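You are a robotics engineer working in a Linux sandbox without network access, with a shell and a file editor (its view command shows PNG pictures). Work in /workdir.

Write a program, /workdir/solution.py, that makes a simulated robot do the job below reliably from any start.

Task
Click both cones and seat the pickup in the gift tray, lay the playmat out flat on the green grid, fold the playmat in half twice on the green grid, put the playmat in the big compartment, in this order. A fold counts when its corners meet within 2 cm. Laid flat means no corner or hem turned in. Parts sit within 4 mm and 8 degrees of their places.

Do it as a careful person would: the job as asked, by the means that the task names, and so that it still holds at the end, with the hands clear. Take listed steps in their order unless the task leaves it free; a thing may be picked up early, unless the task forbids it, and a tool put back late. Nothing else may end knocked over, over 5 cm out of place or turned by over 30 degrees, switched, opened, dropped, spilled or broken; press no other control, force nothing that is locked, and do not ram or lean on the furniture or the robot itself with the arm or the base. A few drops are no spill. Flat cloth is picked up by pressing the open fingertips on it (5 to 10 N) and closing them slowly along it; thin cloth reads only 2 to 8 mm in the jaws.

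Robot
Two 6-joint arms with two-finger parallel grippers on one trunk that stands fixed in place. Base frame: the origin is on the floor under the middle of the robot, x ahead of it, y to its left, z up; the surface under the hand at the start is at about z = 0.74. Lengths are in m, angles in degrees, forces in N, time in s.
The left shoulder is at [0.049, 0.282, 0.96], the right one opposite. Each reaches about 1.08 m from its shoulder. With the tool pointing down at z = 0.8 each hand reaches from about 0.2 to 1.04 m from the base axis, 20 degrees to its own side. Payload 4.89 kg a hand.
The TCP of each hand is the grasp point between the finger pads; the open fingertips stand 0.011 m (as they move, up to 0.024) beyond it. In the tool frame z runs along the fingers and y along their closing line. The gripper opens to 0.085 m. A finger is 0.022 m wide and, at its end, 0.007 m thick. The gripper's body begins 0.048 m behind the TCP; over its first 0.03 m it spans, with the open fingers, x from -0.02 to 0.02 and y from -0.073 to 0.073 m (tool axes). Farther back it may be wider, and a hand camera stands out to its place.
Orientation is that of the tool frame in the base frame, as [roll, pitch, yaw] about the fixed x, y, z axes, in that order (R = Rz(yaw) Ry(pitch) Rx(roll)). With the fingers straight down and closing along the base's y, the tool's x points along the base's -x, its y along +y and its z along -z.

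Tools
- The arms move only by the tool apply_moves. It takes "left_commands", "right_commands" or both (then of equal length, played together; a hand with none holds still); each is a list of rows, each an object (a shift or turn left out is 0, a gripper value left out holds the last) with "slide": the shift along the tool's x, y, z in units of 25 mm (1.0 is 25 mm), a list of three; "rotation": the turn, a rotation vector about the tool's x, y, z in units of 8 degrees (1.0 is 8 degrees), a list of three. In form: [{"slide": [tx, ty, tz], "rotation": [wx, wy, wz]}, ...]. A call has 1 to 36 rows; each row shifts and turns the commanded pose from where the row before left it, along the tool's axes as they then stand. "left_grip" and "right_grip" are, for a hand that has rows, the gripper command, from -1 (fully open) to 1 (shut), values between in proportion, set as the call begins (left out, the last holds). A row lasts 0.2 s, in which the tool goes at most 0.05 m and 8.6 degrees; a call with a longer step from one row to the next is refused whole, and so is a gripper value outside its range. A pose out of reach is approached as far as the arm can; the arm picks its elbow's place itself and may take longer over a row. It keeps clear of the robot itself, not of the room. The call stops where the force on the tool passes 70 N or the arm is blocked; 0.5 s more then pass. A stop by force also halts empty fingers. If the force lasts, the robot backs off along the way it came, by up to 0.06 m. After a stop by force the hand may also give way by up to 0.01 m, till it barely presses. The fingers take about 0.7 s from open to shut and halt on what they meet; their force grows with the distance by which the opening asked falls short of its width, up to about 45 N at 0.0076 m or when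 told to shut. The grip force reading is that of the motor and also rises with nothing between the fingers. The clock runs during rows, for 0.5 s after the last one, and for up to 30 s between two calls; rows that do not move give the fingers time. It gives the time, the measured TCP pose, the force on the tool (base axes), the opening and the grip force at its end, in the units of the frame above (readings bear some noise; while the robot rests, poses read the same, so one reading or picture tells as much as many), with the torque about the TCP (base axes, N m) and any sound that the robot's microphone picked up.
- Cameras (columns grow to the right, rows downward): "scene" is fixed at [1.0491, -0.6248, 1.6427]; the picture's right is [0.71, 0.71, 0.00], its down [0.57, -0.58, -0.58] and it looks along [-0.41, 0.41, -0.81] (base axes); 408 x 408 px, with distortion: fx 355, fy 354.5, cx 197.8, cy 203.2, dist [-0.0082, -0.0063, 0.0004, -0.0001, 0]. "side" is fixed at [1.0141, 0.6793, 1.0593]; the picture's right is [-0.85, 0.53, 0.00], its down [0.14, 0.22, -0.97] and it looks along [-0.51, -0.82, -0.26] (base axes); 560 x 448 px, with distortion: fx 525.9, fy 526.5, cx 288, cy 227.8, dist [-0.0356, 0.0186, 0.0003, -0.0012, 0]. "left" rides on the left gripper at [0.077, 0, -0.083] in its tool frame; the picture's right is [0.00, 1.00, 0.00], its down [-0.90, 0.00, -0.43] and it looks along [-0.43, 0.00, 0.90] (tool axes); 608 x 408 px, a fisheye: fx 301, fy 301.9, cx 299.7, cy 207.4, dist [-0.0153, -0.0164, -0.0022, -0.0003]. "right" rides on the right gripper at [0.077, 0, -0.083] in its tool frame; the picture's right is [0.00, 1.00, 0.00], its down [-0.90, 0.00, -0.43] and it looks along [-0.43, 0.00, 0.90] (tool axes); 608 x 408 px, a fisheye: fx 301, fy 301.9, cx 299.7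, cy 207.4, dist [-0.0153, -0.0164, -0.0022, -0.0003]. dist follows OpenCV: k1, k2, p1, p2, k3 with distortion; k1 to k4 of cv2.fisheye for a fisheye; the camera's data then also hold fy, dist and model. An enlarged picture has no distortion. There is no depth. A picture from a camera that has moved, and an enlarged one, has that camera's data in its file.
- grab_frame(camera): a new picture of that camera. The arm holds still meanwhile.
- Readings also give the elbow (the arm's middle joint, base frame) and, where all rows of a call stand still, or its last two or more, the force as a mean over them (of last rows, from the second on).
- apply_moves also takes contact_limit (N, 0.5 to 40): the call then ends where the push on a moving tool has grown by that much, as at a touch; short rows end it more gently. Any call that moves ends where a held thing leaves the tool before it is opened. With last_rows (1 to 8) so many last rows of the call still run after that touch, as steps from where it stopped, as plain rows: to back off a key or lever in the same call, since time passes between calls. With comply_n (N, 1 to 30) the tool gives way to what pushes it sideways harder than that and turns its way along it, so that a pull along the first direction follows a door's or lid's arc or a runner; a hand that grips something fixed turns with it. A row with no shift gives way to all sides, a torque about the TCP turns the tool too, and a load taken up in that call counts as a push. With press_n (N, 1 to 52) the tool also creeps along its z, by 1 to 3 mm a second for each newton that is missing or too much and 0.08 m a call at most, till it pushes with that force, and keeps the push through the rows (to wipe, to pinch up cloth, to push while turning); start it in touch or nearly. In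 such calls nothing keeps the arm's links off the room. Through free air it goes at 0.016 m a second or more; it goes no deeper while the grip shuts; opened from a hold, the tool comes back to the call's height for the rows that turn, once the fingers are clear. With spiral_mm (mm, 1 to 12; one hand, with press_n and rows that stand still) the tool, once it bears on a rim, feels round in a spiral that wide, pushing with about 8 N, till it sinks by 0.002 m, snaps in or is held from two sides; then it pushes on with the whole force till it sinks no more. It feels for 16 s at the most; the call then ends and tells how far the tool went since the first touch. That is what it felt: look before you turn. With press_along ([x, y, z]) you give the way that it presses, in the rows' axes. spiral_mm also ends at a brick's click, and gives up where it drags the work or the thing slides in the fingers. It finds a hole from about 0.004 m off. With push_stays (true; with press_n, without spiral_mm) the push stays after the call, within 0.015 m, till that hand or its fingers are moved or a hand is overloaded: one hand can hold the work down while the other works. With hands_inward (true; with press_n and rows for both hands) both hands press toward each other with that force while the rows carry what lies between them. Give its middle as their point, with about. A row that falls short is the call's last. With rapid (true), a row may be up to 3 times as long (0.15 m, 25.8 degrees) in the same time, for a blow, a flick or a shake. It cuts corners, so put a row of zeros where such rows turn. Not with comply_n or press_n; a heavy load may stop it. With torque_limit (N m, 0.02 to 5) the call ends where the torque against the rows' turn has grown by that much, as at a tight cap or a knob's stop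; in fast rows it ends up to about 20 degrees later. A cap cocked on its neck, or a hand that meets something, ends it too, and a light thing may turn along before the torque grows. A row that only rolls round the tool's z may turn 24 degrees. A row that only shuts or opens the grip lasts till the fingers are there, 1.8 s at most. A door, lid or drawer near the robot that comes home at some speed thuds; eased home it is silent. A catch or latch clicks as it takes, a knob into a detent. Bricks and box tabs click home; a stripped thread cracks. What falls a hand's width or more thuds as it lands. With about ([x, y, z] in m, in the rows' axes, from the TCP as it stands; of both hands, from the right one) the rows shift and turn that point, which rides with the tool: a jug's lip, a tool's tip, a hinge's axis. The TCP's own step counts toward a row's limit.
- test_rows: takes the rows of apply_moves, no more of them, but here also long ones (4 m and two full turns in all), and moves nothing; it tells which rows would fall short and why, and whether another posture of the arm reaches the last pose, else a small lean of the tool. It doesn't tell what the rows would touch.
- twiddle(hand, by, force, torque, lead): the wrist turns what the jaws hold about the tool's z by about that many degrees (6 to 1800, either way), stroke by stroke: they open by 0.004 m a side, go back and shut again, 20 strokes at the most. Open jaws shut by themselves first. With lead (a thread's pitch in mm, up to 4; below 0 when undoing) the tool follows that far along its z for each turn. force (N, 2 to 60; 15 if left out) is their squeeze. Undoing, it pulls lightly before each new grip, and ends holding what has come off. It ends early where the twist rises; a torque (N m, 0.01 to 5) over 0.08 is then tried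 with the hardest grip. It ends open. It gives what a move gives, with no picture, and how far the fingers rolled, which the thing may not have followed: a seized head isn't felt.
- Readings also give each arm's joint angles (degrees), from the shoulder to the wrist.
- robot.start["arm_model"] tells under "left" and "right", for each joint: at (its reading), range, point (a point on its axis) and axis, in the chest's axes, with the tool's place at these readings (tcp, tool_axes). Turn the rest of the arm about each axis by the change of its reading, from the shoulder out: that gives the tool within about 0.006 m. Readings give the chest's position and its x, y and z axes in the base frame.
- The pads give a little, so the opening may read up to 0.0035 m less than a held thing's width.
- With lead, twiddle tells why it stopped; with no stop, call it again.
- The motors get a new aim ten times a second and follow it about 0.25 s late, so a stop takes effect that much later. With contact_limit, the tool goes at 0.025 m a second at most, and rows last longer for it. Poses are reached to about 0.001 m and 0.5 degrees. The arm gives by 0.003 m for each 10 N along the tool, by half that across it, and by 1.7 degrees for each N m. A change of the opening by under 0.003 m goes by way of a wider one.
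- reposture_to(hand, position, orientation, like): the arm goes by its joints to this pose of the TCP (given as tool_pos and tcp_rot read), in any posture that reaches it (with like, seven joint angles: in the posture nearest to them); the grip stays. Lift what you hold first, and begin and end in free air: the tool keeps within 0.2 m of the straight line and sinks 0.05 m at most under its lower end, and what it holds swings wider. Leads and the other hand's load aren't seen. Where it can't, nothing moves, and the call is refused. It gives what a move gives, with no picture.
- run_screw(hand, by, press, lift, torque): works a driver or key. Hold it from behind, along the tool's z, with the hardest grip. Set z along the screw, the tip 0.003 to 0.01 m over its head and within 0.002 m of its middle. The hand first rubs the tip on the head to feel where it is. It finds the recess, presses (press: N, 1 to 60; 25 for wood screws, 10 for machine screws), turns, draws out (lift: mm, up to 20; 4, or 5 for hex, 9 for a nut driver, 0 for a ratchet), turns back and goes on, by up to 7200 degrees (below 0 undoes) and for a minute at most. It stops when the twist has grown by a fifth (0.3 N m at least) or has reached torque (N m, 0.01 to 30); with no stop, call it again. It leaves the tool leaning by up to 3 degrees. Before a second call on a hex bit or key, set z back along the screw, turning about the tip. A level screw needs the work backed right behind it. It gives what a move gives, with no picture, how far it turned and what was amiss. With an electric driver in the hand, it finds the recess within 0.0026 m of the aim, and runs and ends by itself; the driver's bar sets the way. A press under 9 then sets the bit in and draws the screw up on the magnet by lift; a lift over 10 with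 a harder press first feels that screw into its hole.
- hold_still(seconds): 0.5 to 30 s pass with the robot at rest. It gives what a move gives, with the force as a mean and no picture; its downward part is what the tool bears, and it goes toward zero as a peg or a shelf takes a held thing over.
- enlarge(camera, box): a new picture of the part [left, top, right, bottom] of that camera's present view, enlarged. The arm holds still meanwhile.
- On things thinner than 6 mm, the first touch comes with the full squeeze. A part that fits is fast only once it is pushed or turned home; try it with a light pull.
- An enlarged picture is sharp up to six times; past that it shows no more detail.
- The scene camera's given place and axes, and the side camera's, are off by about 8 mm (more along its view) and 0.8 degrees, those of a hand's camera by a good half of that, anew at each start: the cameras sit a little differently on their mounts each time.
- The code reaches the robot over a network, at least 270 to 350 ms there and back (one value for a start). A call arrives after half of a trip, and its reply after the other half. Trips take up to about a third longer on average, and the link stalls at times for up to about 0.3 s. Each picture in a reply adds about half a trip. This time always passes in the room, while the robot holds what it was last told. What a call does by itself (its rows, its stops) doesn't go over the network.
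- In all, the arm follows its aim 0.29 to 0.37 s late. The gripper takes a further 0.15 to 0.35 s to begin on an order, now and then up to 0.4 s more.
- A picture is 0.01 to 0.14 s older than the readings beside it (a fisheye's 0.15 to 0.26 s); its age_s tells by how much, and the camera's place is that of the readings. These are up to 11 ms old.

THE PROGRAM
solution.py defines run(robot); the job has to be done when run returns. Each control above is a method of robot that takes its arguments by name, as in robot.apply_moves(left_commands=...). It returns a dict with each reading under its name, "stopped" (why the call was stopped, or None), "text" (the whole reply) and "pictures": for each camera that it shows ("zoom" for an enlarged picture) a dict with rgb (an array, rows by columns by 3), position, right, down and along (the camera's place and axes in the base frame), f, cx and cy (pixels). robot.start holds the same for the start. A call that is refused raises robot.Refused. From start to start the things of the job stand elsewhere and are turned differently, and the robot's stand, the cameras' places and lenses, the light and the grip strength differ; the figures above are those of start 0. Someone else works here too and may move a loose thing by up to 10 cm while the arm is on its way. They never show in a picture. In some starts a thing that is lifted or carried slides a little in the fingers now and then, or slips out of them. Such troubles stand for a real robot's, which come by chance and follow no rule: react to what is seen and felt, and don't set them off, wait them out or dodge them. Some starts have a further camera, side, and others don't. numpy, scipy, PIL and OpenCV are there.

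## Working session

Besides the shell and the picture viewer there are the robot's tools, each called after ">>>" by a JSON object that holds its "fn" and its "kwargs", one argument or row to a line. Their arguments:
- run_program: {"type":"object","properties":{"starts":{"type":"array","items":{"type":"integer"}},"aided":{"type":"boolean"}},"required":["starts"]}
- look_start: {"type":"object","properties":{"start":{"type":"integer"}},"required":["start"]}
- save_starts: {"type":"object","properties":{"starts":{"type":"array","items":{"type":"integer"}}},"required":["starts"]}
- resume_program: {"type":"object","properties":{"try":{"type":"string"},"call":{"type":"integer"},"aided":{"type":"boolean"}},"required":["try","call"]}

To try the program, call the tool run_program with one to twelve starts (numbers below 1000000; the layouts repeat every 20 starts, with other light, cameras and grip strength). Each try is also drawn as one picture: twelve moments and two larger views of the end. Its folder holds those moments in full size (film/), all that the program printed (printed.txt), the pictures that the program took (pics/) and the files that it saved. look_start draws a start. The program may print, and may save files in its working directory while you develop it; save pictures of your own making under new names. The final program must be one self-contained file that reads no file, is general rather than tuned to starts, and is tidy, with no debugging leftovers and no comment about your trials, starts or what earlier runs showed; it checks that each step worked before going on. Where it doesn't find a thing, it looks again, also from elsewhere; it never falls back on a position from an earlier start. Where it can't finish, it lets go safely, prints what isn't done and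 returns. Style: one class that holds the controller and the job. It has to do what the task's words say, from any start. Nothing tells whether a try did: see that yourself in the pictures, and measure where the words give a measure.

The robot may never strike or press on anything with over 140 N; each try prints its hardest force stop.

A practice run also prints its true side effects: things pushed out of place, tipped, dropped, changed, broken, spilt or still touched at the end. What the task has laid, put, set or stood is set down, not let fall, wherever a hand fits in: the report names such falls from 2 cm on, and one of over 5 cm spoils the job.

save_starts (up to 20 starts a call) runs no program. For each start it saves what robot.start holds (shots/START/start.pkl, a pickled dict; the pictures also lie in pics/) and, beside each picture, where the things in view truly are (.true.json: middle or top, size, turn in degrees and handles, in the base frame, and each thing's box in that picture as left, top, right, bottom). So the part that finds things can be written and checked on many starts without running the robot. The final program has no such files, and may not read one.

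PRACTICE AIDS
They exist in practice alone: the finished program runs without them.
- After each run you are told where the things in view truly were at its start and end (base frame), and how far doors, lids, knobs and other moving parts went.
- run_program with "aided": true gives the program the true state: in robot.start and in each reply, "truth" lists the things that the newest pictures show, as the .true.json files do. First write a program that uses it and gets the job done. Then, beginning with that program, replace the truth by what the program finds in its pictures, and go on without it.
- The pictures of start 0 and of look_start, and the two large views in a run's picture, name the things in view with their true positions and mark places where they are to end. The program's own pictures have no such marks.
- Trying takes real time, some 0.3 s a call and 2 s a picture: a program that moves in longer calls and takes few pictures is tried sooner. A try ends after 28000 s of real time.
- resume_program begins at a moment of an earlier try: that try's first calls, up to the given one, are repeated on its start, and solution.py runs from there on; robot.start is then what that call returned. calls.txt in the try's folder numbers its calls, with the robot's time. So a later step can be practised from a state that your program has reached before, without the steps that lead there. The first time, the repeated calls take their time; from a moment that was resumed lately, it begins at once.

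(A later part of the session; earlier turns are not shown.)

>>> {"fn": "run_program", "kwargs": {
  "starts": [0,12,19,9],
  "aided": true
}}

```text
start 0: the program ran to its end; ended at 160 s after 86 calls; force stops 0; side effects: none; picture: runs/009_start0/film.png
truly, at the start (base frame, m): gift tray middle [0.636, -0.456, 0.76], turned -161.0 degrees; mini pickup middle [0.458, 0.245, 0.753], turned -110.0 degrees; traffic cone middle [0.635, -0.048, 0.76], turned 138.0 degrees; traffic cone middle [0.498, 0.142, 0.76], turned -6.0 degrees; playmat middle [0.842, 0.239, 0.76], its own corners [[0.79, 0.345, 0.745], [0.774, 0.167, 0.746], [0.895, 0.133, 0.778], [0.919, 0.321, 0.745]], 29% lying open; green grid top [0.6, -0.09, 0.74], turned 90.0 degrees; big compartment top [0.648, -0.492, 0.744], turned -161.0 degrees; toy tray middle [0.559, 0.29, 0.746], turned -81.0 degrees; mat tray middle [0.841, 0.243, 0.757], turned -101.0 degrees; red plug middle [0.545, 0.483, 0.746], turned 0.0 degrees; green plug middle [0.595, 0.508, 0.746], turned 0.0 degrees; yellow plug middle [0.445, 0.478, 0.746], turned 0.0 degrees; supply switch middle [0.74, 0.57, 0.815], turned to -12.0 degrees (shut -12.0, open 12.0); black plug middle [0.495, 0.525, 0.746], turned 0.0 degrees
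truly, at the end (base frame, m): gift tray middle [0.635, -0.456, 0.76], turned -160.0 degrees; mini pickup middle [0.599, -0.348, 0.775], turned -161.0 degrees; traffic cone middle [0.523, -0.375, 0.79], turned 138.0 degrees; traffic cone middle [0.67, -0.322, 0.79], turned -8.0 degrees; playmat middle [0.842, 0.239, 0.76], its own corners [[0.79, 0.345, 0.745], [0.774, 0.167, 0.746], [0.895, 0.133, 0.778], [0.919, 0.321, 0.745]], 29% lying open; green grid top [0.6, -0.09, 0.74], turned 90.0 degrees; big compartment top [0.648, -0.492, 0.744], turned -160.0 degrees; yellow plug middle [0.445, 0.478, 0.746], turned 0.0 degrees; black plug middle [0.495, 0.525, 0.746], turned 0.0 degrees; red plug middle [0.545, 0.483, 0.746], turned 0.0 degrees; green plug middle [0.595, 0.508, 0.746], turned 0.0 degrees; toy tray middle [0.559, 0.29, 0.746], turned -81.0 degrees; supply switch middle [0.74, 0.57, 0.815], turned to -12.0 degrees (shut -12.0, open 12.0)
truly, parts that move: supply switch turns from -12 (shut) to 12 (open) degrees: -12 at the start, -12 to -12 on the way, -12 at the end
 5 (right hand): the force on the tool changed by as much as was asked; the commanded pose now lies on the row's line, as far along as the tool got"]
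51.8 spiral -0.0003 right [0.6735, -0.3216, 0.8078, 0.1002, 0.2002, -0.0997] F [0.2, 0.2, 0.9] w 0.0145 gf 44.3 ['the right tool went since the first touch: [-0.0029, 0.0007, -0.0106]', 'heard: snap', 'stopped in row 3 (right hand): it sank and bears again, or is held from two sides; the commanded pose is now the measured one']
57.1 insert [  0.6363  -0.4535 199.2598] 14 21 1.0
57.1 see cone [ 0.6727 -0.3205  0.7688] 0.0 4e-05
57.1 seated cone [-0.0022 -0.0005] 0
61.4 see cone [ 0.6349 -0.0467  0.7398] 0.0 3e-05
68.9 grasp right [0.6356, -0.0473, 0.7764, 0.1, -0.0, -0.0] F [-0.4, 0.3, 0.4] w 0.0147 gf 44.6 []
70.7 held [0.0008 0.0006 0.0364] [0.0007 0.0013 0.0364] [0.  0.8 0. ] 0.00014
74.7 insert [  0.6356  -0.454  199.2388] 6 14 0.9
77.1 held [0.0007 0.0013 0.0364] [0.0011 0.0014 0.0364] [-0.  0. -0.] 0.00017
84.9 touch -0.0002 right [0.5239, -0.3745, 0.8066, 0.1, 0.0003, -0.2] F [0.3, 0.6, 0.2] w 0.0147 gf 45.0 ['heard: snap', "stopped in row 8 (right hand): the force on the tool changed by as much as was asked; the commanded pose now lies on the row's line, as far along as the tool got"]
90.2 insert [  0.635   -0.4544 199.5565] 14 21 1.0
90.2 see cone [ 0.5243 -0.3732  0.7687] 0.0 4e-05
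90.2 seated cone [0.0021 0.0011] 0
98.1 see pickup [0.457  0.2466 0.7409] 70.6 0.00026
102.3 see pickup [0.4572 0.2467 0.7392] 69.4 0.00023
109.3 grasp right [0.4559, 0.2468, 0.7757, 69.5, -0.0, -0.0] F [-0.1, 0.2, -1.1] w 0.0 gf 35.9 []
117.2 spot pickup [ 0.469  0.156 68.954] 0.0022
126.0 see pickup [0.4688 0.1578 0.7416] 69.4 0.00024
130.2 see pickup [0.4692 0.1575 0.74  ] 68.5 0.00025
137.1 grasp right [0.4681, 0.158, 0.7772, 68.3, -0.037, -0.0929] F [0.3, -1.0, -0.6] w 0.0282 gf 44.9 []
138.8 held [ 0.     -0.0012  0.0372] [0.0005 0.0005 0.0372] [ 0.   0.6 -0. ] 0.0003
143.6 insert [  0.6348  -0.4542 199.6047] 8 16 0.88
146.0 held [0.0005 0.0005 0.0372] [0.0016 0.0014 0.0372] [ 0.   0.1 -0. ] 0.0003
150.5 touch 0.0081 right [0.5993, -0.3476, 0.7991, 19.4, -0.1886, -0.0664] F [-0.8, -0.4, 1.4] w 0.0282 gf 45.1 ["stopped in row 6 (right hand): the force on the tool changed by as much as was asked; the commanded pose now lies on the row's line, as far along as the tool got"]
155.6 insert [  0.6347  -0.4541 199.5167] 14 21 1.0
155.6 see pickup [ 0.5992 -0.3461  0.7601] 19.2 0.00021
155.6 seated pickup [0.0016 0.0008] 0.4

start 12: the program ran to its end; ended at 163 s after 90 calls; force stops 0; side effects: none; picture: runs/009_start12/film.png
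truly, at the start (base frame, m): gift tray middle [0.577, -0.056, 0.76], turned -171.0 degrees; mini pickup middle [0.403, 0.363, 0.753], turned 52.0 degrees; traffic cone middle [0.502, 0.209, 0.76], turned 74.0 degrees; traffic cone middle [0.377, 0.188, 0.76], turned 119.0 degrees; playmat middle [0.707, 0.317, 0.76], its own corners [[0.652, 0.422, 0.745], [0.64, 0.244, 0.746], [0.762, 0.212, 0.778], [0.781, 0.4, 0.745]], 29% lying open; green grid top [0.55, 0.01, 0.74], turned 90.0 degrees; big compartment top [0.584, -0.094, 0.744], turned -171.0 degrees; toy tray middle [0.522, 0.356, 0.746], turned -96.0 degrees; red plug middle [0.495, 0.582, 0.746], turned 0.0 degrees; yellow plug middle [0.395, 0.577, 0.746], turned 0.0 degrees; black plug middle [0.445, 0.625, 0.746], turned 0.0 degrees; green plug middle [0.545, 0.607, 0.746], turned 0.0 degrees; mat tray middle [0.706, 0.32, 0.757], turned -99.0 degrees; supply switch middle [0.691, 0.67, 0.815], turned to -12.0 degrees (shut -12.0, open 12.0)
truly, at the end (base frame, m): gift tray middle [0.577, -0.055, 0.76], turned -170.0 degrees; mini pickup middle [0.556, 0.057, 0.775], turned -170.0 degrees; traffic cone middle [0.635, 0.071, 0.79], turned 36.0 degrees; traffic cone middle [0.481, 0.045, 0.79], turned 119.0 degrees; playmat middle [0.707, 0.317, 0.76], its own corners [[0.652, 0.422, 0.745], [0.64, 0.244, 0.746], [0.762, 0.212, 0.778], [0.781, 0.4, 0.745]], 29% lying open; green grid top [0.55, 0.01, 0.74], turned 90.0 degrees; big compartment top [0.583, -0.093, 0.744], turned -170.0 degrees; yellow plug middle [0.395, 0.577, 0.746], turned 0.0 degrees; red plug middle [0.495, 0.582, 0.746], turned 0.0 degrees; black plug middle [0.445, 0.625, 0.746], turned 0.0 degrees; green plug middle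 [0.545, 0.607, 0.746], turned 0.0 degrees; toy tray middle [0.522, 0.356, 0.746], turned -96.0 degrees; supply switch middle [0.691, 0.67, 0.815], turned to -12.0 degrees (shut -12.0, open 12.0); mat tray middle [0.706, 0.32, 0.757], turned -99.0 degrees
truly, parts that move: supply switch turns from -12 (shut) to 12 (open) degrees: -12 at the start, -12 to -12 on the way, -12 at the end
[-0.0024, -0.0002, -0.0106]', 'heard: snap', 'stopped in row 3 (left hand): it sank and bears again, or is held from two sides; the commanded pose is now the measured one']
56.2 insert [  0.5779  -0.0547 189.6387] 14 17 1.0
56.2 see cone [0.6358 0.0709 0.7701] 0.0 4e-05
56.2 seated cone [-0.0019  0.0003] 0
60.4 see cone [0.3776 0.1881 0.7397] 0.0 8e-05
66.9 grasp left [0.3778, 0.1888, 0.7759, 0.0002, 0.1, -0.2] F [-0.1, 0.0, -0.2] w 0.0152 gf 41.8 []
68.7 held [ 0.0004 -0.0007  0.0359] [0.0007 0.0003 0.0359] [-0.   1.3  0. ] 0.00014
72.0 insert [  0.5779  -0.0543 189.5057] 5 19 0.79
74.2 held [0.0007 0.0003 0.0359] [0.0007 0.0003 0.0359] [-0.   0.6  0. ] 0.00015
80.9 touch -0.0107 left [0.4796, 0.0439, 0.8166, 0.0004, -0.1, 0.5] F [0.8, -0.3, 0.2] w 0.0152 gf 41.7 ["stopped in row 4 (left hand): the force on the tool changed by as much as was asked; the commanded pose now lies on the row's line, as far along as the tool got"]
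86.8 spiral -0.0001 left [0.4815, 0.0449, 0.806, -0.0, -0.0, 0.1] F [0.6, 0.8, 1.7] w 0.0152 gf 42.1 ['the left tool went since the first touch: [0.0022, 0.0009, -0.0106]', 'heard: snap', 'stopped in row 3 (left hand): it sank and bears again, or is held from two sides; the commanded pose is now the measured one']
91.9 insert [  0.5771  -0.0542 189.5903] 14 21 1.0
91.9 see cone [0.4814 0.0453 0.7702] 0.0 4e-05
91.9 seated cone [0.0022 0.0009] 0
96.2 see pickup [0.4025 0.3636 0.7422] -128.4 0.00042
101.7 see pickup [0.4037 0.3622 0.7394] -127.7 0.00023
108.4 grasp left [0.4038, 0.364, 0.7761, -127.8003, 0.1661, 0.3774] F [0.8, 0.4, 0.6] w 0.0 gf 33.6 []
116.6 spot pickup [   0.409    0.287 -128.049] 0.002
120.3 see pickup [0.4089 0.2881 0.7418] -128.2 0.00043
125.9 see pickup [0.41   0.2867 0.7394] -127.6 0.00024
133.2 grasp left [0.4092, 0.2874, 0.777, -127.6, -0.0792, 0.061] F [0.8, -1.1, 0.7] w 0.0287 gf 41.8 []
134.9 held [0.0003 0.0011 0.037 ] [0.0007 0.0004 0.037 ] [-0.   0.1  0. ] 0.00018
143.4 insert [  0.5769  -0.0543 189.592 ] 8 16 0.88
145.6 held [0.0007 0.0004 0.037 ] [0.0012 0.0007 0.037 ] [-0.   0.5 -0. ] 0.00024
152.9 touch 0.0080 left [0.5569, 0.0576, 0.799, 9.9, 0.0172, -0.0985] F [0.3, 0.0, 0.8] w 0.0287 gf 41.8 ["stopped in row 6 (left hand): the force on the tool changed by as much as was asked; the commanded pose now lies on the row's line, as far along as the tool got"]
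158.0 insert [  0.5768  -0.0541 189.6654] 14 21 1.0
158.0 see pickup [0.5555 0.0578 0.762 ] 9.7 0.00023
158.0 seated pickup [-0.0022  0.    ] 0.0

start 19: the program ran to its end; ended at 179 s after 93 calls; force stops 0; side effects: none; picture: runs/009_start19/film.png
truly, at the start (base frame, m): gift tray middle [0.73, -0.484, 0.76], turned -173.0 degrees; mini pickup middle [0.669, 0.293, 0.757], turned -95.0 degrees; traffic cone middle [0.67, 0.211, 0.764], turned -77.0 degrees; traffic cone middle [0.578, 0.064, 0.76], turned -94.0 degrees; playmat middle [0.887, 0.205, 0.76], its own corners [[0.864, 0.321, 0.745], [0.802, 0.153, 0.746], [0.91, 0.089, 0.778], [0.981, 0.264, 0.745]], 29% lying open; green grid top [0.7, -0.09, 0.74], turned 90.0 degrees; big compartment top [0.734, -0.523, 0.744], turned -173.0 degrees; toy tray middle [0.673, 0.295, 0.746], turned -80.0 degrees; mat tray middle [0.887, 0.208, 0.757], turned -116.0 degrees; yellow plug middle [0.545, 0.478, 0.746], turned 0.0 degrees; red plug middle [0.645, 0.483, 0.746], turned 0.0 degrees; green plug middle [0.695, 0.508, 0.746], turned 0.0 degrees; black plug middle [0.595, 0.525, 0.746], turned 0.0 degrees
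truly, at the end (base frame, m): gift tray middle [0.732, -0.483, 0.76], turned -173.0 degrees; mini pickup middle [0.719, -0.37, 0.775], turned -173.0 degrees; traffic cone middle [0.795, -0.36, 0.79], turned -77.0 degrees; traffic cone middle [0.64, -0.38, 0.79], turned -93.0 degrees; playmat middle [0.887, 0.205, 0.76], its own corners [[0.864, 0.321, 0.745], [0.802, 0.153, 0.746], [0.91, 0.089, 0.778], [0.981, 0.264, 0.745]], 29% lying open; green grid top [0.7, -0.09, 0.74], turned 90.0 degrees; big compartment top [0.736, -0.521, 0.744], turned -173.0 degrees; yellow plug middle [0.545, 0.478, 0.746], turned 0.0 degrees; black plug middle [0.595, 0.525, 0.746], turned 0.0 degrees; red plug middle [0.645, 0.483, 0.746], turned 0.0 degrees; green plug middle [0.695, 0.508, 0.746], turned 0.0 degrees; toy tray middle [0.673, 0.295, 0.746], turned -80.0 degrees
truly, parts that move: supply switch turns from -12 (shut) to 12 (open) degrees: -12 at the start, -12 to -12 on the way, -12 at the end
16, 0.0015, -0.0105]', 'heard: snap', 'stopped in row 3 (right hand): it sank and bears again, or is held from two sides; the commanded pose is now the measured one']
58.2 insert [  0.7327  -0.4826 186.9433] 14 17 1.0
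58.2 see cone [ 0.7965 -0.3597  0.7699] 0.0 4e-05
58.2 seated cone [-0.0019  0.0005] 0
63.4 see cone [0.58   0.0648 0.74  ] 0.0 4e-05
71.0 grasp right [0.5803, 0.0663, 0.7774, -0.2, 0.1, -0.0003] F [-0.2, -0.2, 0.2] w 0.0149 gf 37.8 []
72.8 held [ 0.0003 -0.0016  0.0374] [0.0011 0.0012 0.0374] [0.  0.6 0. ] 0.0001
89.8 insert [  0.7322  -0.4823 186.9058] 4 15 0.84
92.2 held [0.0011 0.0012 0.0374] [0.001  0.0011 0.0374] [ 0.   0.5 -0. ] 0.00012
98.0 touch -0.0108 right [0.6405, -0.3806, 0.8182, 0.3, 0.001, -0.2] F [0.0, 0.6, 1.6] w 0.0149 gf 37.6 ["stopped in row 5 (right hand): the force on the tool changed by as much as was asked; the commanded pose now lies on the row's line, as far along as the tool got"]
104.0 spiral -0.0003 right [0.6428, -0.3796, 0.8077, -0.1005, 0.101, 0.5998] F [0.6, -0.2, 1.5] w 0.0149 gf 38.2 ['the right tool went since the first touch: [0.0024, 0.0009, -0.0104]', 'heard: snap', 'stopped in row 3 (right hand): it sank and bears again, or is held from two sides; the commanded pose is now the measured one']
109.3 insert [  0.7328  -0.4821 187.0813] 14 21 1.0
109.3 see cone [ 0.6422 -0.3787  0.7691] 0.0 4e-05
109.3 seated cone [0.0025 0.0007] 0
114.2 see pickup [0.6676 0.294  0.7479] 85.7 0.00026
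118.9 see pickup [0.6682 0.2924 0.7466] 84.6 0.00032
126.0 grasp left [0.6687, 0.2934, 0.7799, 83.7, 0.0994, -0.011] F [0.2, -0.2, 0.5] w 0.029 gf 38.3 []
127.8 held [0.0001 0.0004 0.0359] [0.0003 0.0015 0.0359] [-0.  -0.5 -0. ] 0.0003
149.9 see pickup [ 0.7077 -0.1053  0.7406] -0.0 0.00027
156.9 grasp right [0.7069, -0.1047, 0.777, -0.1, -0.0, 0.0] F [0.1, -0.6, 0.3] w 0.0285 gf 37.7 []
158.7 held [-0.0011 -0.0006  0.037 ] [-0.0007  0.0013  0.037 ] [-0.   0.7 -0. ] 0.00023
162.5 insert [  0.7332  -0.4819 187.1844] 10 16 0.85
164.9 held [-0.0007  0.0013  0.037 ] [-0.0003  0.0008  0.037 ] [0.  0.5 0. ] 0.00028
169.5 touch 0.0082 right [0.7184, -0.3704, 0.7988, 7.0002, -0.1236, 0.1863] F [-0.2, 0.1, 1.2] w 0.0285 gf 38.0 ["stopped in row 6 (right hand): the force on the tool changed by as much as was asked; the commanded pose now lies on the row's line, as far along as the tool got"]
174.8 insert [  0.7331  -0.4822 187.1217] 14 21 1.0
174.8 see pickup [ 0.7205 -0.3693  0.7602] 7.2 0.00022
174.8 seated pickup [0.0006 0.0003] 0.2

start 9: the program crashed; ended at 463 s after 251 calls; force stops 0; side effects: none; picture: runs/009_start9/film.png
truly, at the start (base frame, m): gift tray middle [0.599, -0.516, 0.76], turned -143.0 degrees; mini pickup middle [0.507, 0.151, 0.753], turned 2.0 degrees; traffic cone middle [0.423, -0.006, 0.76], turned -140.0 degrees; traffic cone middle [0.424, 0.362, 0.76], turned -148.0 degrees; playmat middle [0.782, 0.261, 0.76], its own corners [[0.674, 0.309, 0.745], [0.775, 0.162, 0.746], [0.89, 0.212, 0.778], [0.789, 0.372, 0.745]], 29% lying open; green grid top [0.55, -0.04, 0.74], turned 90.0 degrees; big compartment top [0.622, -0.546, 0.744], turned -143.0 degrees; toy tray middle [0.524, 0.281, 0.746], turned -99.0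 degrees; mat tray middle [0.779, 0.263, 0.757], turned -61.0 degrees
truly, at the end (base frame, m): gift tray middle [0.596, -0.517, 0.76], turned -143.0 degrees; mini pickup middle [0.59, 0.043, 0.753], turned -1.0 degrees; traffic cone middle [0.59, -0.379, 0.79], turned -136.0 degrees; traffic cone middle [0.465, -0.473, 0.79], turned -147.0 degrees; playmat middle [0.782, 0.261, 0.76], its own corners [[0.674, 0.309, 0.745], [0.775, 0.162, 0.746], [0.89, 0.212, 0.778], [0.789, 0.372, 0.745]], 29% lying open; green grid top [0.55, -0.04, 0.74], turned 90.0 degrees; big compartment top [0.619, -0.548, 0.744], turned -143.0 degrees; toy tray middle [0.524, 0.281, 0.746], turned -99.0 degrees; yellow plug middle [0.395, 0.527, 0.746], turned 0.0 degrees; black plug middle [0.445, 0.575, 0.746], turned 0.0 degrees; red plug middle [0.495, 0.532, 0.746], turned 0.0 degrees; green plug middle [0.545, 0.557, 0.746], turned 0.0 degrees; mat tray middle [0.779, 0.263, 0.757], turned -61.0 degrees; supply switch middle [0.691, 0.62, 0.815], turned to -12.0 degrees (shut -12.0, open 12.0)
truly, parts that move: supply switch turns from -12 (shut) to 12 (open) degrees: -12 at the start, -12 to -12 on the way, -12 at the end
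] [-0.   1.2  0. ] 0.00079
361.1 touch 0.0037 right [0.5291, -0.4263, 0.8025, -143.3, -0.1604, -0.1195] F [0.6, -1.0, 0.0] w 0.025 gf 21.6 ["stopped in row 6 (right hand): the force on the tool changed by as much as was asked; the commanded pose now lies on the row's line, as far along as the tool got"]
364.7 insert [  0.5954  -0.5165 216.9597] 9 16 0.92
367.0 held [-0.001  -0.0009  0.0362] [-0.0012 -0.0006  0.0362] [-0.  -0.6  0. ] 0.00097
374.5 touch 0.0036 right [0.5284, -0.426, 0.8026, -143.2003, 0.0996, -0.3001] F [0.3, -0.8, 1.2] w 0.025 gf 21.7 ["stopped in row 5 (right hand): the force on the tool changed by as much as was asked; the commanded pose now lies on the row's line, as far along as the tool got"]
378.1 insert [  0.5953  -0.5167 217.0088] 9 16 0.92
380.4 held [-0.0012 -0.0006  0.0362] [-0.0007 -0.001   0.0362] [-0.   0.2  0. ] 0.00077
385.7 touch -0.0003 right [0.5282, -0.4267, 0.8065, -143.2003, -0.0996, 0.3001] F [0.5, -1.2, 0.2] w 0.025 gf 21.3 ["stopped in row 4 (right hand): the force on the tool changed by as much as was asked; the commanded pose now lies on the row's line, as far along as the tool got"]
401.4 spot pickup [  0.588   0.04  179.576] 0.0017
409.1 see pickup [0.5863 0.041  0.7435] -179.9 0.00048
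416.6 grasp right [0.586, 0.0416, 0.7811, -0.1, 0.1, -0.0002] F [0.4, 0.5, 0.2] w 0.0248 gf 22.1 []
423.4 spot pickup [  0.589   0.041 179.219] 0.0019
431.0 see pickup [0.587  0.0425 0.7432] 179.1 0.00048
437.8 grasp right [0.5862, 0.0433, 0.7804, -1.0, 0.0017, 0.1] F [0.4, 0.3, 1.1] w 0.0246 gf 22.3 []
444.6 spot pickup [  0.589   0.043 179.195] 0.002
452.2 see pickup [0.5868 0.0438 0.7437] 178.7 0.00048
459.7 grasp right [0.5864, 0.0433, 0.781, -1.2999, 0.0977, -0.1022] F [0.6, 0.1, 0.3] w 0.0248 gf 21.8 []
Traceback (most recent call last):
  File "solution.py", line 922, in run
    j.pack_parts()
    ~~~~~~~~~~~~^^
  File "solution.py", line 898, in pack_parts
    self.pack_part(kind, x)
    ~~~~~~~~~~~~~~^^^^^^^^^
  File "solution.py", line 887, in pack_part
    require(False, f'the {kind} could not be put in its place')
    ~~~~~~~^^^^^^^^^^^^^^^^^^^^^^^^^^^^^^^^^^^^^^^^^^^^^^^^^^^^
  File "solution.py", line 256, in require
    raise RuntimeError(problem)
RuntimeError: the pickup could not be put in its place
```

```bash
cd /workdir && wc -l src/*.py && cat src/a_head.py
```

```text
  258 src/a_head.py
  189 src/b_motion.py
  189 src/c_survey.py
  263 src/d_parts.py
  899 total
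"""Packs the road gift set: cones and pickup into the gift tray, then the playmat, laid flat and folded twice.

Hand poses are vectors [x, y, z, yaw, tilt_x, tilt_y]: fingers down, turned by yaw about the vertical and then
tilted by the rotation vector (tilt_x, tilt_y, 0).  At yaw 0 the jaws close along y and the camera looks ahead.
"""
import itertools
import math

import cv2
import numpy as np
from scipy import ndimage
from scipy.optimize import least_squares
from scipy.spatial.transform import Rotation

HANDS = ('left', 'right')
SIDE = {'left': 1, 'right': -1}
TABLE = 0.74
TRAVEL = TABLE + 0.14
OPEN = 0.085

GRID = np.array([0.42, 0.46])
GRID_CELLS = (8, 9)
TRAY = np.array([0.24, 0.31])
TRAY_RIM = 0.035
INSERT_TOP = TABLE + 0.030
INSERT_Y = -0.1135
INSERT_DEPTH = 0.077
PEG_X = 0.080
PEG_HEIGHT = 0.011
POCKET = np.array([0.070, 0.036])
POCKET_DEPTH = 0.008
COMPARTMENT_Y = 0.038
TOY_TRAY_FLOOR = 0.004

# Hue range (degrees), least saturation and least value of each colour.
COLOURS = {
    'orange': (9, 36, 0.42, 0.22),
    'shaded orange': (2, 36, 0.33, 0.06),
    'yellow': (38, 75, 0.28, 0.28),
    'lime': (75, 128, 0.20, 0.15),
    'teal': (138, 180, 0.20, 0.18),
    'blue': (195, 235, 0.42, 0.15),
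    'bluish': (200, 232, 0.20, 0.30),
}


def ring(radius, z, count=48):
    a = np.linspace(0, 2 * math.pi, count, endpoint=False)
    return np.stack([radius * np.cos(a), radius * np.sin(a), np.full(count, z)], 1)


def block(xs, ys, zs):
    return np.array(list(itertools.product(xs, ys, zs)), float)


# Points whose convex hull is the outline of a thing, in its own frame (origin under its middle).
CONE = np.vstack([ring(0.0129, 0.0005), ring(0.0129, 0.003), ring(0.0035, 0.039)])
CONE_TAPER = 0.31
ROOF = block((-0.0050, 0.0110), (-0.0123, 0.0123), (0.0268,))
PICKUP = np.vstack([block((-0.0313, 0.0313), (-0.0137, 0.0137), (0.005, 0.0145)),
                    block((-0.0308, -0.008), (-0.0135, 0.0135), (0.019,)), ROOF])
TRAY_BOX = block((-TRAY[0] / 2, TRAY[0] / 2), (-TRAY[1] / 2, TRAY[1] / 2), (0.0, TRAY_RIM))


def heading(degrees):
    return np.array([math.cos(math.radians(degrees)), math.sin(math.radians(degrees))])


def bearing(vector):
    return math.degrees(math.atan2(vector[1], vector[0]))


def turned(points, degrees):
    c, s = heading(degrees)
    return np.asarray(points, float) @ np.array([[c, s], [-s, c]])


def wrap(degrees, period=360):
    return (degrees + period / 2) % period - period / 2


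def norm(vector):
    return np.linalg.norm(vector, axis=-1)


def rectangle(frame, size):
    """Corners, counter-clockwise, of a rectangle whose middle and turn are frame = (x, y, yaw)."""
    return frame[:2] + turned(np.array([[-1, -1], [1, -1], [1, 1], [-1, 1]]) * np.asarray(size) / 2, frame[2])


def outside(frame, size, points):
    """How far points lie outside such a rectangle (below 0 inside it)."""
    d = np.abs(turned(np.asarray(points)[..., :2] - frame[:2], -frame[2])) - np.asarray(size) / 2
    return norm(np.maximum(d, 0)) + np.minimum(d.max(-1), 0)


def spin(yaw):
    return Rotation.from_euler('z', yaw, degrees=True)


def pose(xy, z, yaw=0.0, tilt=(0.0, 0.0)):
    return np.array([xy[0], xy[1], z, yaw, tilt[0], tilt[1]], float)


def attitude(p):
    return Rotation.from_rotvec([p[4], p[5], 0], degrees=True) * Rotation.from_euler('yz', [180, p[3]], degrees=True)


def pose_of(position, turn):
    fingers = turn.apply([0, 0, 1])
    axis = np.cross([0, 0, -1], fingers)
    tilt = axis / max(norm(axis), 1e-9) * math.degrees(math.atan2(norm(axis), -fingers[2]))
    upright = Rotation.from_rotvec(-tilt, degrees=True) * turn
    return np.array([*position, bearing(upright.apply([-1, 0, 0])), *tilt[:2]])


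def tip_length(width):
    """How far the fingertips stand beyond the TCP at this opening."""
    return 0.024 - 0.013 * (max(width - 0.01, 0) / 0.075) ** 2


def gripper_blocks(width):
    """Convex pieces, in the tool frame, that cover the gripper at this opening."""
    tip, half = tip_length(width), width / 2
    pieces = [block((-0.02, 0.02), (-0.03, 0.03), (-0.048, -0.06))]
    for side in (-1, 1):
        pad = np.vstack([block((-0.0115, 0.0115), (half - 0.0005, half + 0.009), (tip + 0.0005,)),
                         block((-0.0115, 0.0115), (half - 0.0005, half + 0.016), (tip - 0.02, tip - 0.04))])
        links = np.vstack([block((-0.018, 0.018), (half, half + 0.02), (tip - 0.036,)),
                           block((-0.012, 0.012), (half + 0.034,), (tip - 0.04,)),
                           block((-0.018, 0.018), (0.008, 0.045), (-0.06,))])
        pieces += [pad * [1, side, 1], links * [1, side, 1]]
    return pieces


def project(pic, points):
    x, y, z = np.moveaxis((np.asarray(points, float) - pic['position']) @ pic['axes'], -1, 0)
    if pic['dist'] is None:
        scale = 1 / np.maximum(z, 1e-6)
    else:
        r = np.hypot(x, y) + 1e-12
        angle = np.arctan2(r, z)
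        scale = np.where(angle < 1.03, angle * np.polyval([*pic['dist'][::-1], 1], angle ** 2), 1e3) / r
    return np.stack([x, y], -1) * scale[..., None] * pic['focus'] + pic['centre']


def on_plane(pic, pixels, z=TABLE):
    """Where the rays of these pixels meet the level plane at height z."""
    xy = (np.asarray(pixels, float) - pic['centre']) / pic['focus']
    if pic['dist'] is not None:
        bent = angle = norm(xy) + 1e-12
        for _ in range(6):
            angle = bent / np.polyval([*pic['dist'][::-1], 1], angle ** 2)
        xy = xy * (np.tan(np.minimum(angle, 1.5)) / bent)[..., None]
    rays = np.concatenate([xy, np.ones_like(xy[..., :1])], -1) @ pic['axes'].T
    return pic['position'][:2] + rays[..., :2] * ((z - pic['position'][2]) / np.minimum(rays[..., 2], -1e-3))[..., None]


def at_height(xy, z):
    xy = np.asarray(xy, float)
    return np.concatenate([xy[..., :2], np.full(xy.shape[:-1] + (1,), z)], -1)


def lattice(frame, size, step):
    """Table points that cover a rectangle, as an array [along its x, along its y, 2]."""
    u, v = (np.arange(-round(s / step / 2), round(s / step / 2) + 1) * step for s in size)
    return frame[:2] + turned(np.stack(np.meshgrid(u, v, indexing='ij'), -1), frame[2])


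def sample(pic, image, points):
    uv = project(pic, points).astype(np.float32)
    return cv2.remap(image.astype(np.float32), uv[..., 0], uv[..., 1], cv2.INTER_LINEAR)


def colour(pic, name):
    low, high, saturation, value = COLOURS[name]
    h, s, v = np.moveaxis(pic['hsv'], -1, 0)
    return (h > low) & (h < high) & (s > saturation) & (v > value)


def disc(radius):
    return cv2.getStructuringElement(cv2.MORPH_ELLIPSE, (2 * int(radius) + 1,) * 2)


def grown(mask, radius):
    return cv2.dilate(mask.astype(np.uint8), disc(radius)) > 0


def shrunk(mask, radius):
    return cv2.erode(mask.astype(np.uint8), disc(radius)) > 0


def patches(mask, gap, least):
    """The parts of a mask that lie over gap pixels apart and have at least so many pixels, largest first."""
    labels, count = ndimage.label(grown(mask, gap / 2))
    sizes = np.bincount(labels[mask], minlength=count + 1)
    return [mask & (labels == k) for k in np.argsort(-sizes) if k and sizes[k] >= least]


def outline(mask):
    contours, _ = cv2.findContours(mask.astype(np.uint8), cv2.RETR_EXTERNAL, cv2.CHAIN_APPROX_NONE)
    return np.vstack([c[:, 0] for c in contours]).astype(float)


def silhouette(pic, points):
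    mask = np.zeros(pic['rgb'].shape[:2], np.uint8)
    pixels = project(pic, points)
    pixels = pixels[np.abs(pixels).max(1) < 2e4]
    if len(pixels) > 2:
        cv2.fillConvexPoly(mask, cv2.convexHull(pixels.round().astype(np.int32)), 1)
    return mask > 0


def fit_outline(pic, shapes, place, turn, free, noise=0.0004):
    """Shifts and turns a model till its convex outlines match those of the masks in shapes = [(mask, points)].

    free lists the degrees of freedom: 0 to 2 shift along, 3 to 5 turn about, the model's own axes.
    Gives the place, the turn and the mean misfit in metres.
    """
    eye, level = pic['position'], place[2]
    ways = ring(1, 0, 72)[:, :2].T
    seen, clear = [], []
    for mask, _ in shapes:
        pixels = outline(mask)
        extents = on_plane(pic, pixels, level) @ ways
        u, v = pixels[extents.argmax(0)].astype(int).T
        seen.append(extents.max(0))
        clear.append(~pic['hidden'][v, u])
    clear = np.concatenate(clear)

    def moved(values):
        step = np.zeros(6)
        step[list(free)] = values
        return place + turn.apply(step[:3]), turn * Rotation.from_rotvec(step[3:] * 20)

    def misfit(values):
        p, r = moved(values)
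        rays = [r.apply(points) + p - eye for _, points in shapes]
        excess = np.concatenate([((eye[:2] + ray[:, :2] * ((level - eye[2]) / ray[:, 2:])) @ ways).max(0) - extent
                                 for ray, extent in zip(rays, seen)]) / noise
        return np.append(np.where(clear, excess, np.minimum(excess, 0)), values * 30)

    values = np.zeros(len(free))
    for loss in ('soft_l1', 'cauchy'):
        values = least_squares(misfit, values, loss=loss, x_scale=0.001, max_nfev=40).x
    errors = np.minimum(np.abs(misfit(values)[:len(clear)]), 15) * noise
    return *moved(values), errors.sum() / clear.sum() if clear.mean() > 0.3 else 1.0


def yaw_of(turn):
    return bearing(turn.apply([1, 0, 0]))


def require(condition, problem):
    if not condition:
        raise RuntimeError(problem)
```

```bash
cd /workdir && cat src/b_motion.py
```

```text
class GiftSetPacker:
    """The controller of both arms and their cameras, and the job that they do."""

    def __init__(self, robot):
        self.robot = robot
        self.reading = robot.start
        self.aim = {hand: self.measured(hand) for hand in HANDS}
        self.mount = {hand: np.zeros(6) for hand in HANDS}
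        self.gain = {hand: np.ones(3) for hand in HANDS}
        chest = np.array(robot.start['chest position'])
        self.base = {hand: chest + robot.start['arm_model'][hand]['point'][0] for hand in HANDS}
        self.grid = None
        self.tray = None
        self.loose = {}
        self.seated = []

    # ------------------------------------------------------------------ arms

    def measured(self, hand):
        turn = Rotation.from_euler('xyz', self.reading[hand + '_tcp_rot'], degrees=True)
        return pose_of(self.reading[hand + '_tool_pos'], turn)

    def width(self, hand):
        return self.reading[hand + '_gripper_width']

    def slack(self, hand, p):
        """How much farther the arm could stretch at this pose (below 0: out of reach)."""
        fingers = attitude(p).apply([0, 0, 1])
        wrist = p[:3] - 0.242 * fingers - self.base[hand]
        offset = math.degrees(math.asin(min(0.134 / norm(wrist[:2]), 1)))
        ahead = np.append(heading(bearing(wrist) + SIDE[hand] * offset), 0)
        link = np.cross(fingers, [-ahead[1], ahead[0], 0])
        wrist = wrist - 0.1 * link / norm(link)
        return 0.812 - math.hypot(wrist @ ahead, wrist[2])

    def can_turn(self, hand, p):
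        return abs(p[3] - bearing(p[:2] - self.base[hand][:2]) - 10 * SIDE[hand]) < 160 and abs(p[3]) < 172

    def send(self, paths, grips=None, **options):
        """Plays one call: paths holds for each hand the poses at which its rows end."""
        for hand, path in paths.items():
            rows = []
            for a, b in zip([self.aim[hand], *path], path):
                back = attitude(a).inv()
                rows.append({'slide': (back.apply(b[:3] - a[:3]) / 0.025).tolist(),
                             'rotation': ((back * attitude(b)).as_rotvec(degrees=True) / 8).round(9).tolist()})
            options[hand + '_commands'] = rows
            if grips and hand in grips:
                options[hand + '_grip'] = float(np.clip(1 - 2 * grips[hand] / OPEN, -1, 1))
        self.reading = self.robot.apply_moves(**options)
        arrived = not self.reading['stopped']
        for hand, path in paths.items():
            now = self.measured(hand)
            lost = self.reading['stopped'] or 'press_n' in options or norm(now[:3] - path[-1][:3]) > 0.025
            self.aim[hand] = now if lost else path[-1]
            arrived = arrived and not lost
        return arrived

    def move(self, routes, speed=0.22, grips=None, settle=0, **options):
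        """Takes the hands together through their waypoints (routes: hand -> poses); tells whether they got there."""
        paths = {hand: [] for hand in routes}
        here = {hand: self.aim[hand] for hand in routes}
        for leg in zip(*routes.values()):
            goal = dict(zip(routes, leg))
            change = [goal[hand] - here[hand] for hand in routes]
            count = max(math.ceil(max(norm(d[:3]) / (0.2 * speed), (abs(d[3]) + norm(d[4:])) / 8.4, 1e-6)) for d in change)
            for hand in routes:
                paths[hand] += list(np.linspace(here[hand], goal[hand], count + 1)[1:])
            here = goal
        paths = {hand: path + path[-1:] * settle for hand, path in paths.items()}
        for first in range(0, len(next(iter(paths.values()))), 36):
            if not self.send({hand: path[first:first + 36] for hand, path in paths.items()}, grips, **options):
                return False
            grips = None
        if settle >= 2:
            self.aim.update({hand: self.measured(hand) for hand in routes})
        return True

    def go(self, hand, *route, grip=None, **options):
        return self.move({hand: route}, grips=None if grip is None else {hand: grip}, **options)

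    def home_in(self, hand, goal):
        """A short, exact move: goes on till the measured place is within half a millimetre of the goal."""
        for _ in range(3):
            self.go(hand, goal, speed=0.06, settle=2)
            if norm(self.measured(hand)[:2] - goal[:2]) < 0.0005:
                break

    def heard(self, sound):
        return any(line.startswith('heard') and sound in line for line in self.reading['text'].splitlines())

    def raised(self, hand, by):
        return self.aim[hand] + [0, 0, by, 0, 0, 0]

    def rest(self, hands, rows=1, grip=None, **options):
        grips = None if grip is None else dict.fromkeys(hands, grip)
        return self.send({hand: [self.aim[hand]] * rows for hand in hands}, grips, **options)

    def route(self, hand, goal, height=TRAVEL):
        """Waypoints to a goal: up to a safe height, across and down."""
        up, over = self.aim[hand].copy(), goal.copy()
        up[2], over[2] = max(up[2], height), max(over[2], height)
        return [up, over, goal]

    def travel(self, goals, height=TRAVEL, **options):
        """Takes hands over all things to their goals (hand -> pose); a lone hand first has the other make way."""
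        if len(goals) == 1:
            self.make_way(*next(iter(goals.items())))
        for _ in range(3):
            if self.move({hand: self.route(hand, goal, height) for hand, goal in goals.items()}, **options):
                return
        require(False, 'an arm could not get where it had to go')

    def parking(self, hand):
        return pose((0.42, 0.50 * SIDE[hand]), TABLE + 0.28)

    def make_way(self, hand, goal):
        other = 'left' if hand == 'right' else 'right'
        farthest = min(SIDE[hand] * goal[1], SIDE[hand] * self.aim[hand][1])
        if SIDE[hand] * self.aim[other][1] > farthest - 0.36:
            aside = self.parking(other)
            aside[1] = SIDE[other] * max(0.50, 0.38 - farthest)
            self.go(other, *self.route(other, aside))

    def feel_down(self, hand, depth, force=3.0, speed=0.02):
        """Lowers the hand by depth at the most; tells whether it touched something on the way."""
        self.go(hand, self.raised(hand, -depth), speed=speed, contact_limit=force)
        return bool(self.reading['stopped'])

    # --------------------------------------------------------------- cameras

    def mounted(self, pic, mount):
        """The picture with its camera's place corrected by a shift and turn in the camera's own axes."""
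        return dict(pic, position=pic['given_position'] + pic['given_axes'] @ mount[:3],
                    axes=pic['given_axes'] @ Rotation.from_rotvec(mount[3:]).as_matrix())

    def develop(self, hand, raw):
        rgb = np.clip(raw['rgb'] * (self.gain[hand] / 255), 0, 1).astype(np.float32)
        fisheye = raw.get('model') == 'fisheye'
        pic = {'hand': hand, 'rgb': rgb,
               'hsv': cv2.cvtColor(cv2.GaussianBlur(rgb, (0, 0), 0.7), cv2.COLOR_RGB2HSV),
               'given_position': np.array(raw['position'], float),
               'given_axes': Rotation.from_matrix(np.stack([raw['right'], raw['down'], raw['along']], 1)).as_matrix(),
               'focus': np.array([raw['f'], raw.get('fy', raw['f'])]), 'centre': np.array([raw['cx'], raw['cy']]),
               'dist': np.array(raw['dist']) if fisheye else None}
        pic = self.mounted(pic, self.mount[hand])
        pic['hidden'] = self.hidden(hand, pic)
        return pic

    def hidden(self, hand, pic):
        """The pixels in which the gripper, or the edge of the view, may hide something."""
        mask = np.ones(pic['rgb'].shape[:2], bool)
        mask[2:-2, 2:-2] = False
        if pic['dist'] is not None:
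            v, u = np.indices(mask.shape)
            mask[np.hypot(u - pic['centre'][0], v - pic['centre'][1]) > 0.96 * pic['focus'][0]] = True
        now = self.measured(hand)
        for piece in gripper_blocks(self.width(hand)):
            points = np.vstack([piece + (other - piece) * share for other in piece for share in (0, 0.25, 0.5)])
            mask |= silhouette(pic, now[:3] + attitude(now).apply(points))
        return grown(mask, 4)

    def look(self, hand):
        return self.develop(hand, self.robot.grab_frame(camera=hand)['pictures'][hand])

    def zoom(self, hand, point, radius):
        """An enlarged picture of what lies within radius of a point."""
        raw = self.robot.start['pictures'][hand]
        now, then = self.measured(hand), self.start_pose[hand]
        turn = (attitude(now) * attitude(then).inv()).as_matrix()
        view = self.mounted(self.first[hand], self.mount[hand])
        view.update(position=now[:3] + turn @ (view['position'] - then[:3]), axes=turn @ view['axes'])
        half = float(np.clip(raw['f'] * radius / norm(point - view['position']), 40, 170))
        size = np.array(raw['rgb'].shape[1::-1])
        u, v = np.clip(project(view, point), half, size - half)
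        reply = self.robot.enlarge(camera=hand, box=[int(u - half), int(v - half), int(u + half), int(v + half)])
        return self.develop(hand, reply['pictures']['zoom'])

    def balance_colours(self):
        """Sets each camera's colour gains so that the table top comes out grey."""
        table = at_height(lattice(np.array([0.75, 0, 0]), (0.5, 1.6), 0.005), TABLE)
        for hand in HANDS:
            pic = self.develop(hand, self.robot.start['pictures'][hand])
            rgb = sample(pic, pic['rgb'], table)[sample(pic, pic['hidden'], table) == 0]
            white = np.median(rgb[rgb.min(1) >= np.percentile(rgb.min(1), 75)], 0)
            self.gain[hand] = white.min() / white
        self.first = {hand: self.develop(hand, self.robot.start['pictures'][hand]) for hand in HANDS}
        self.start_pose = dict(self.aim)
```

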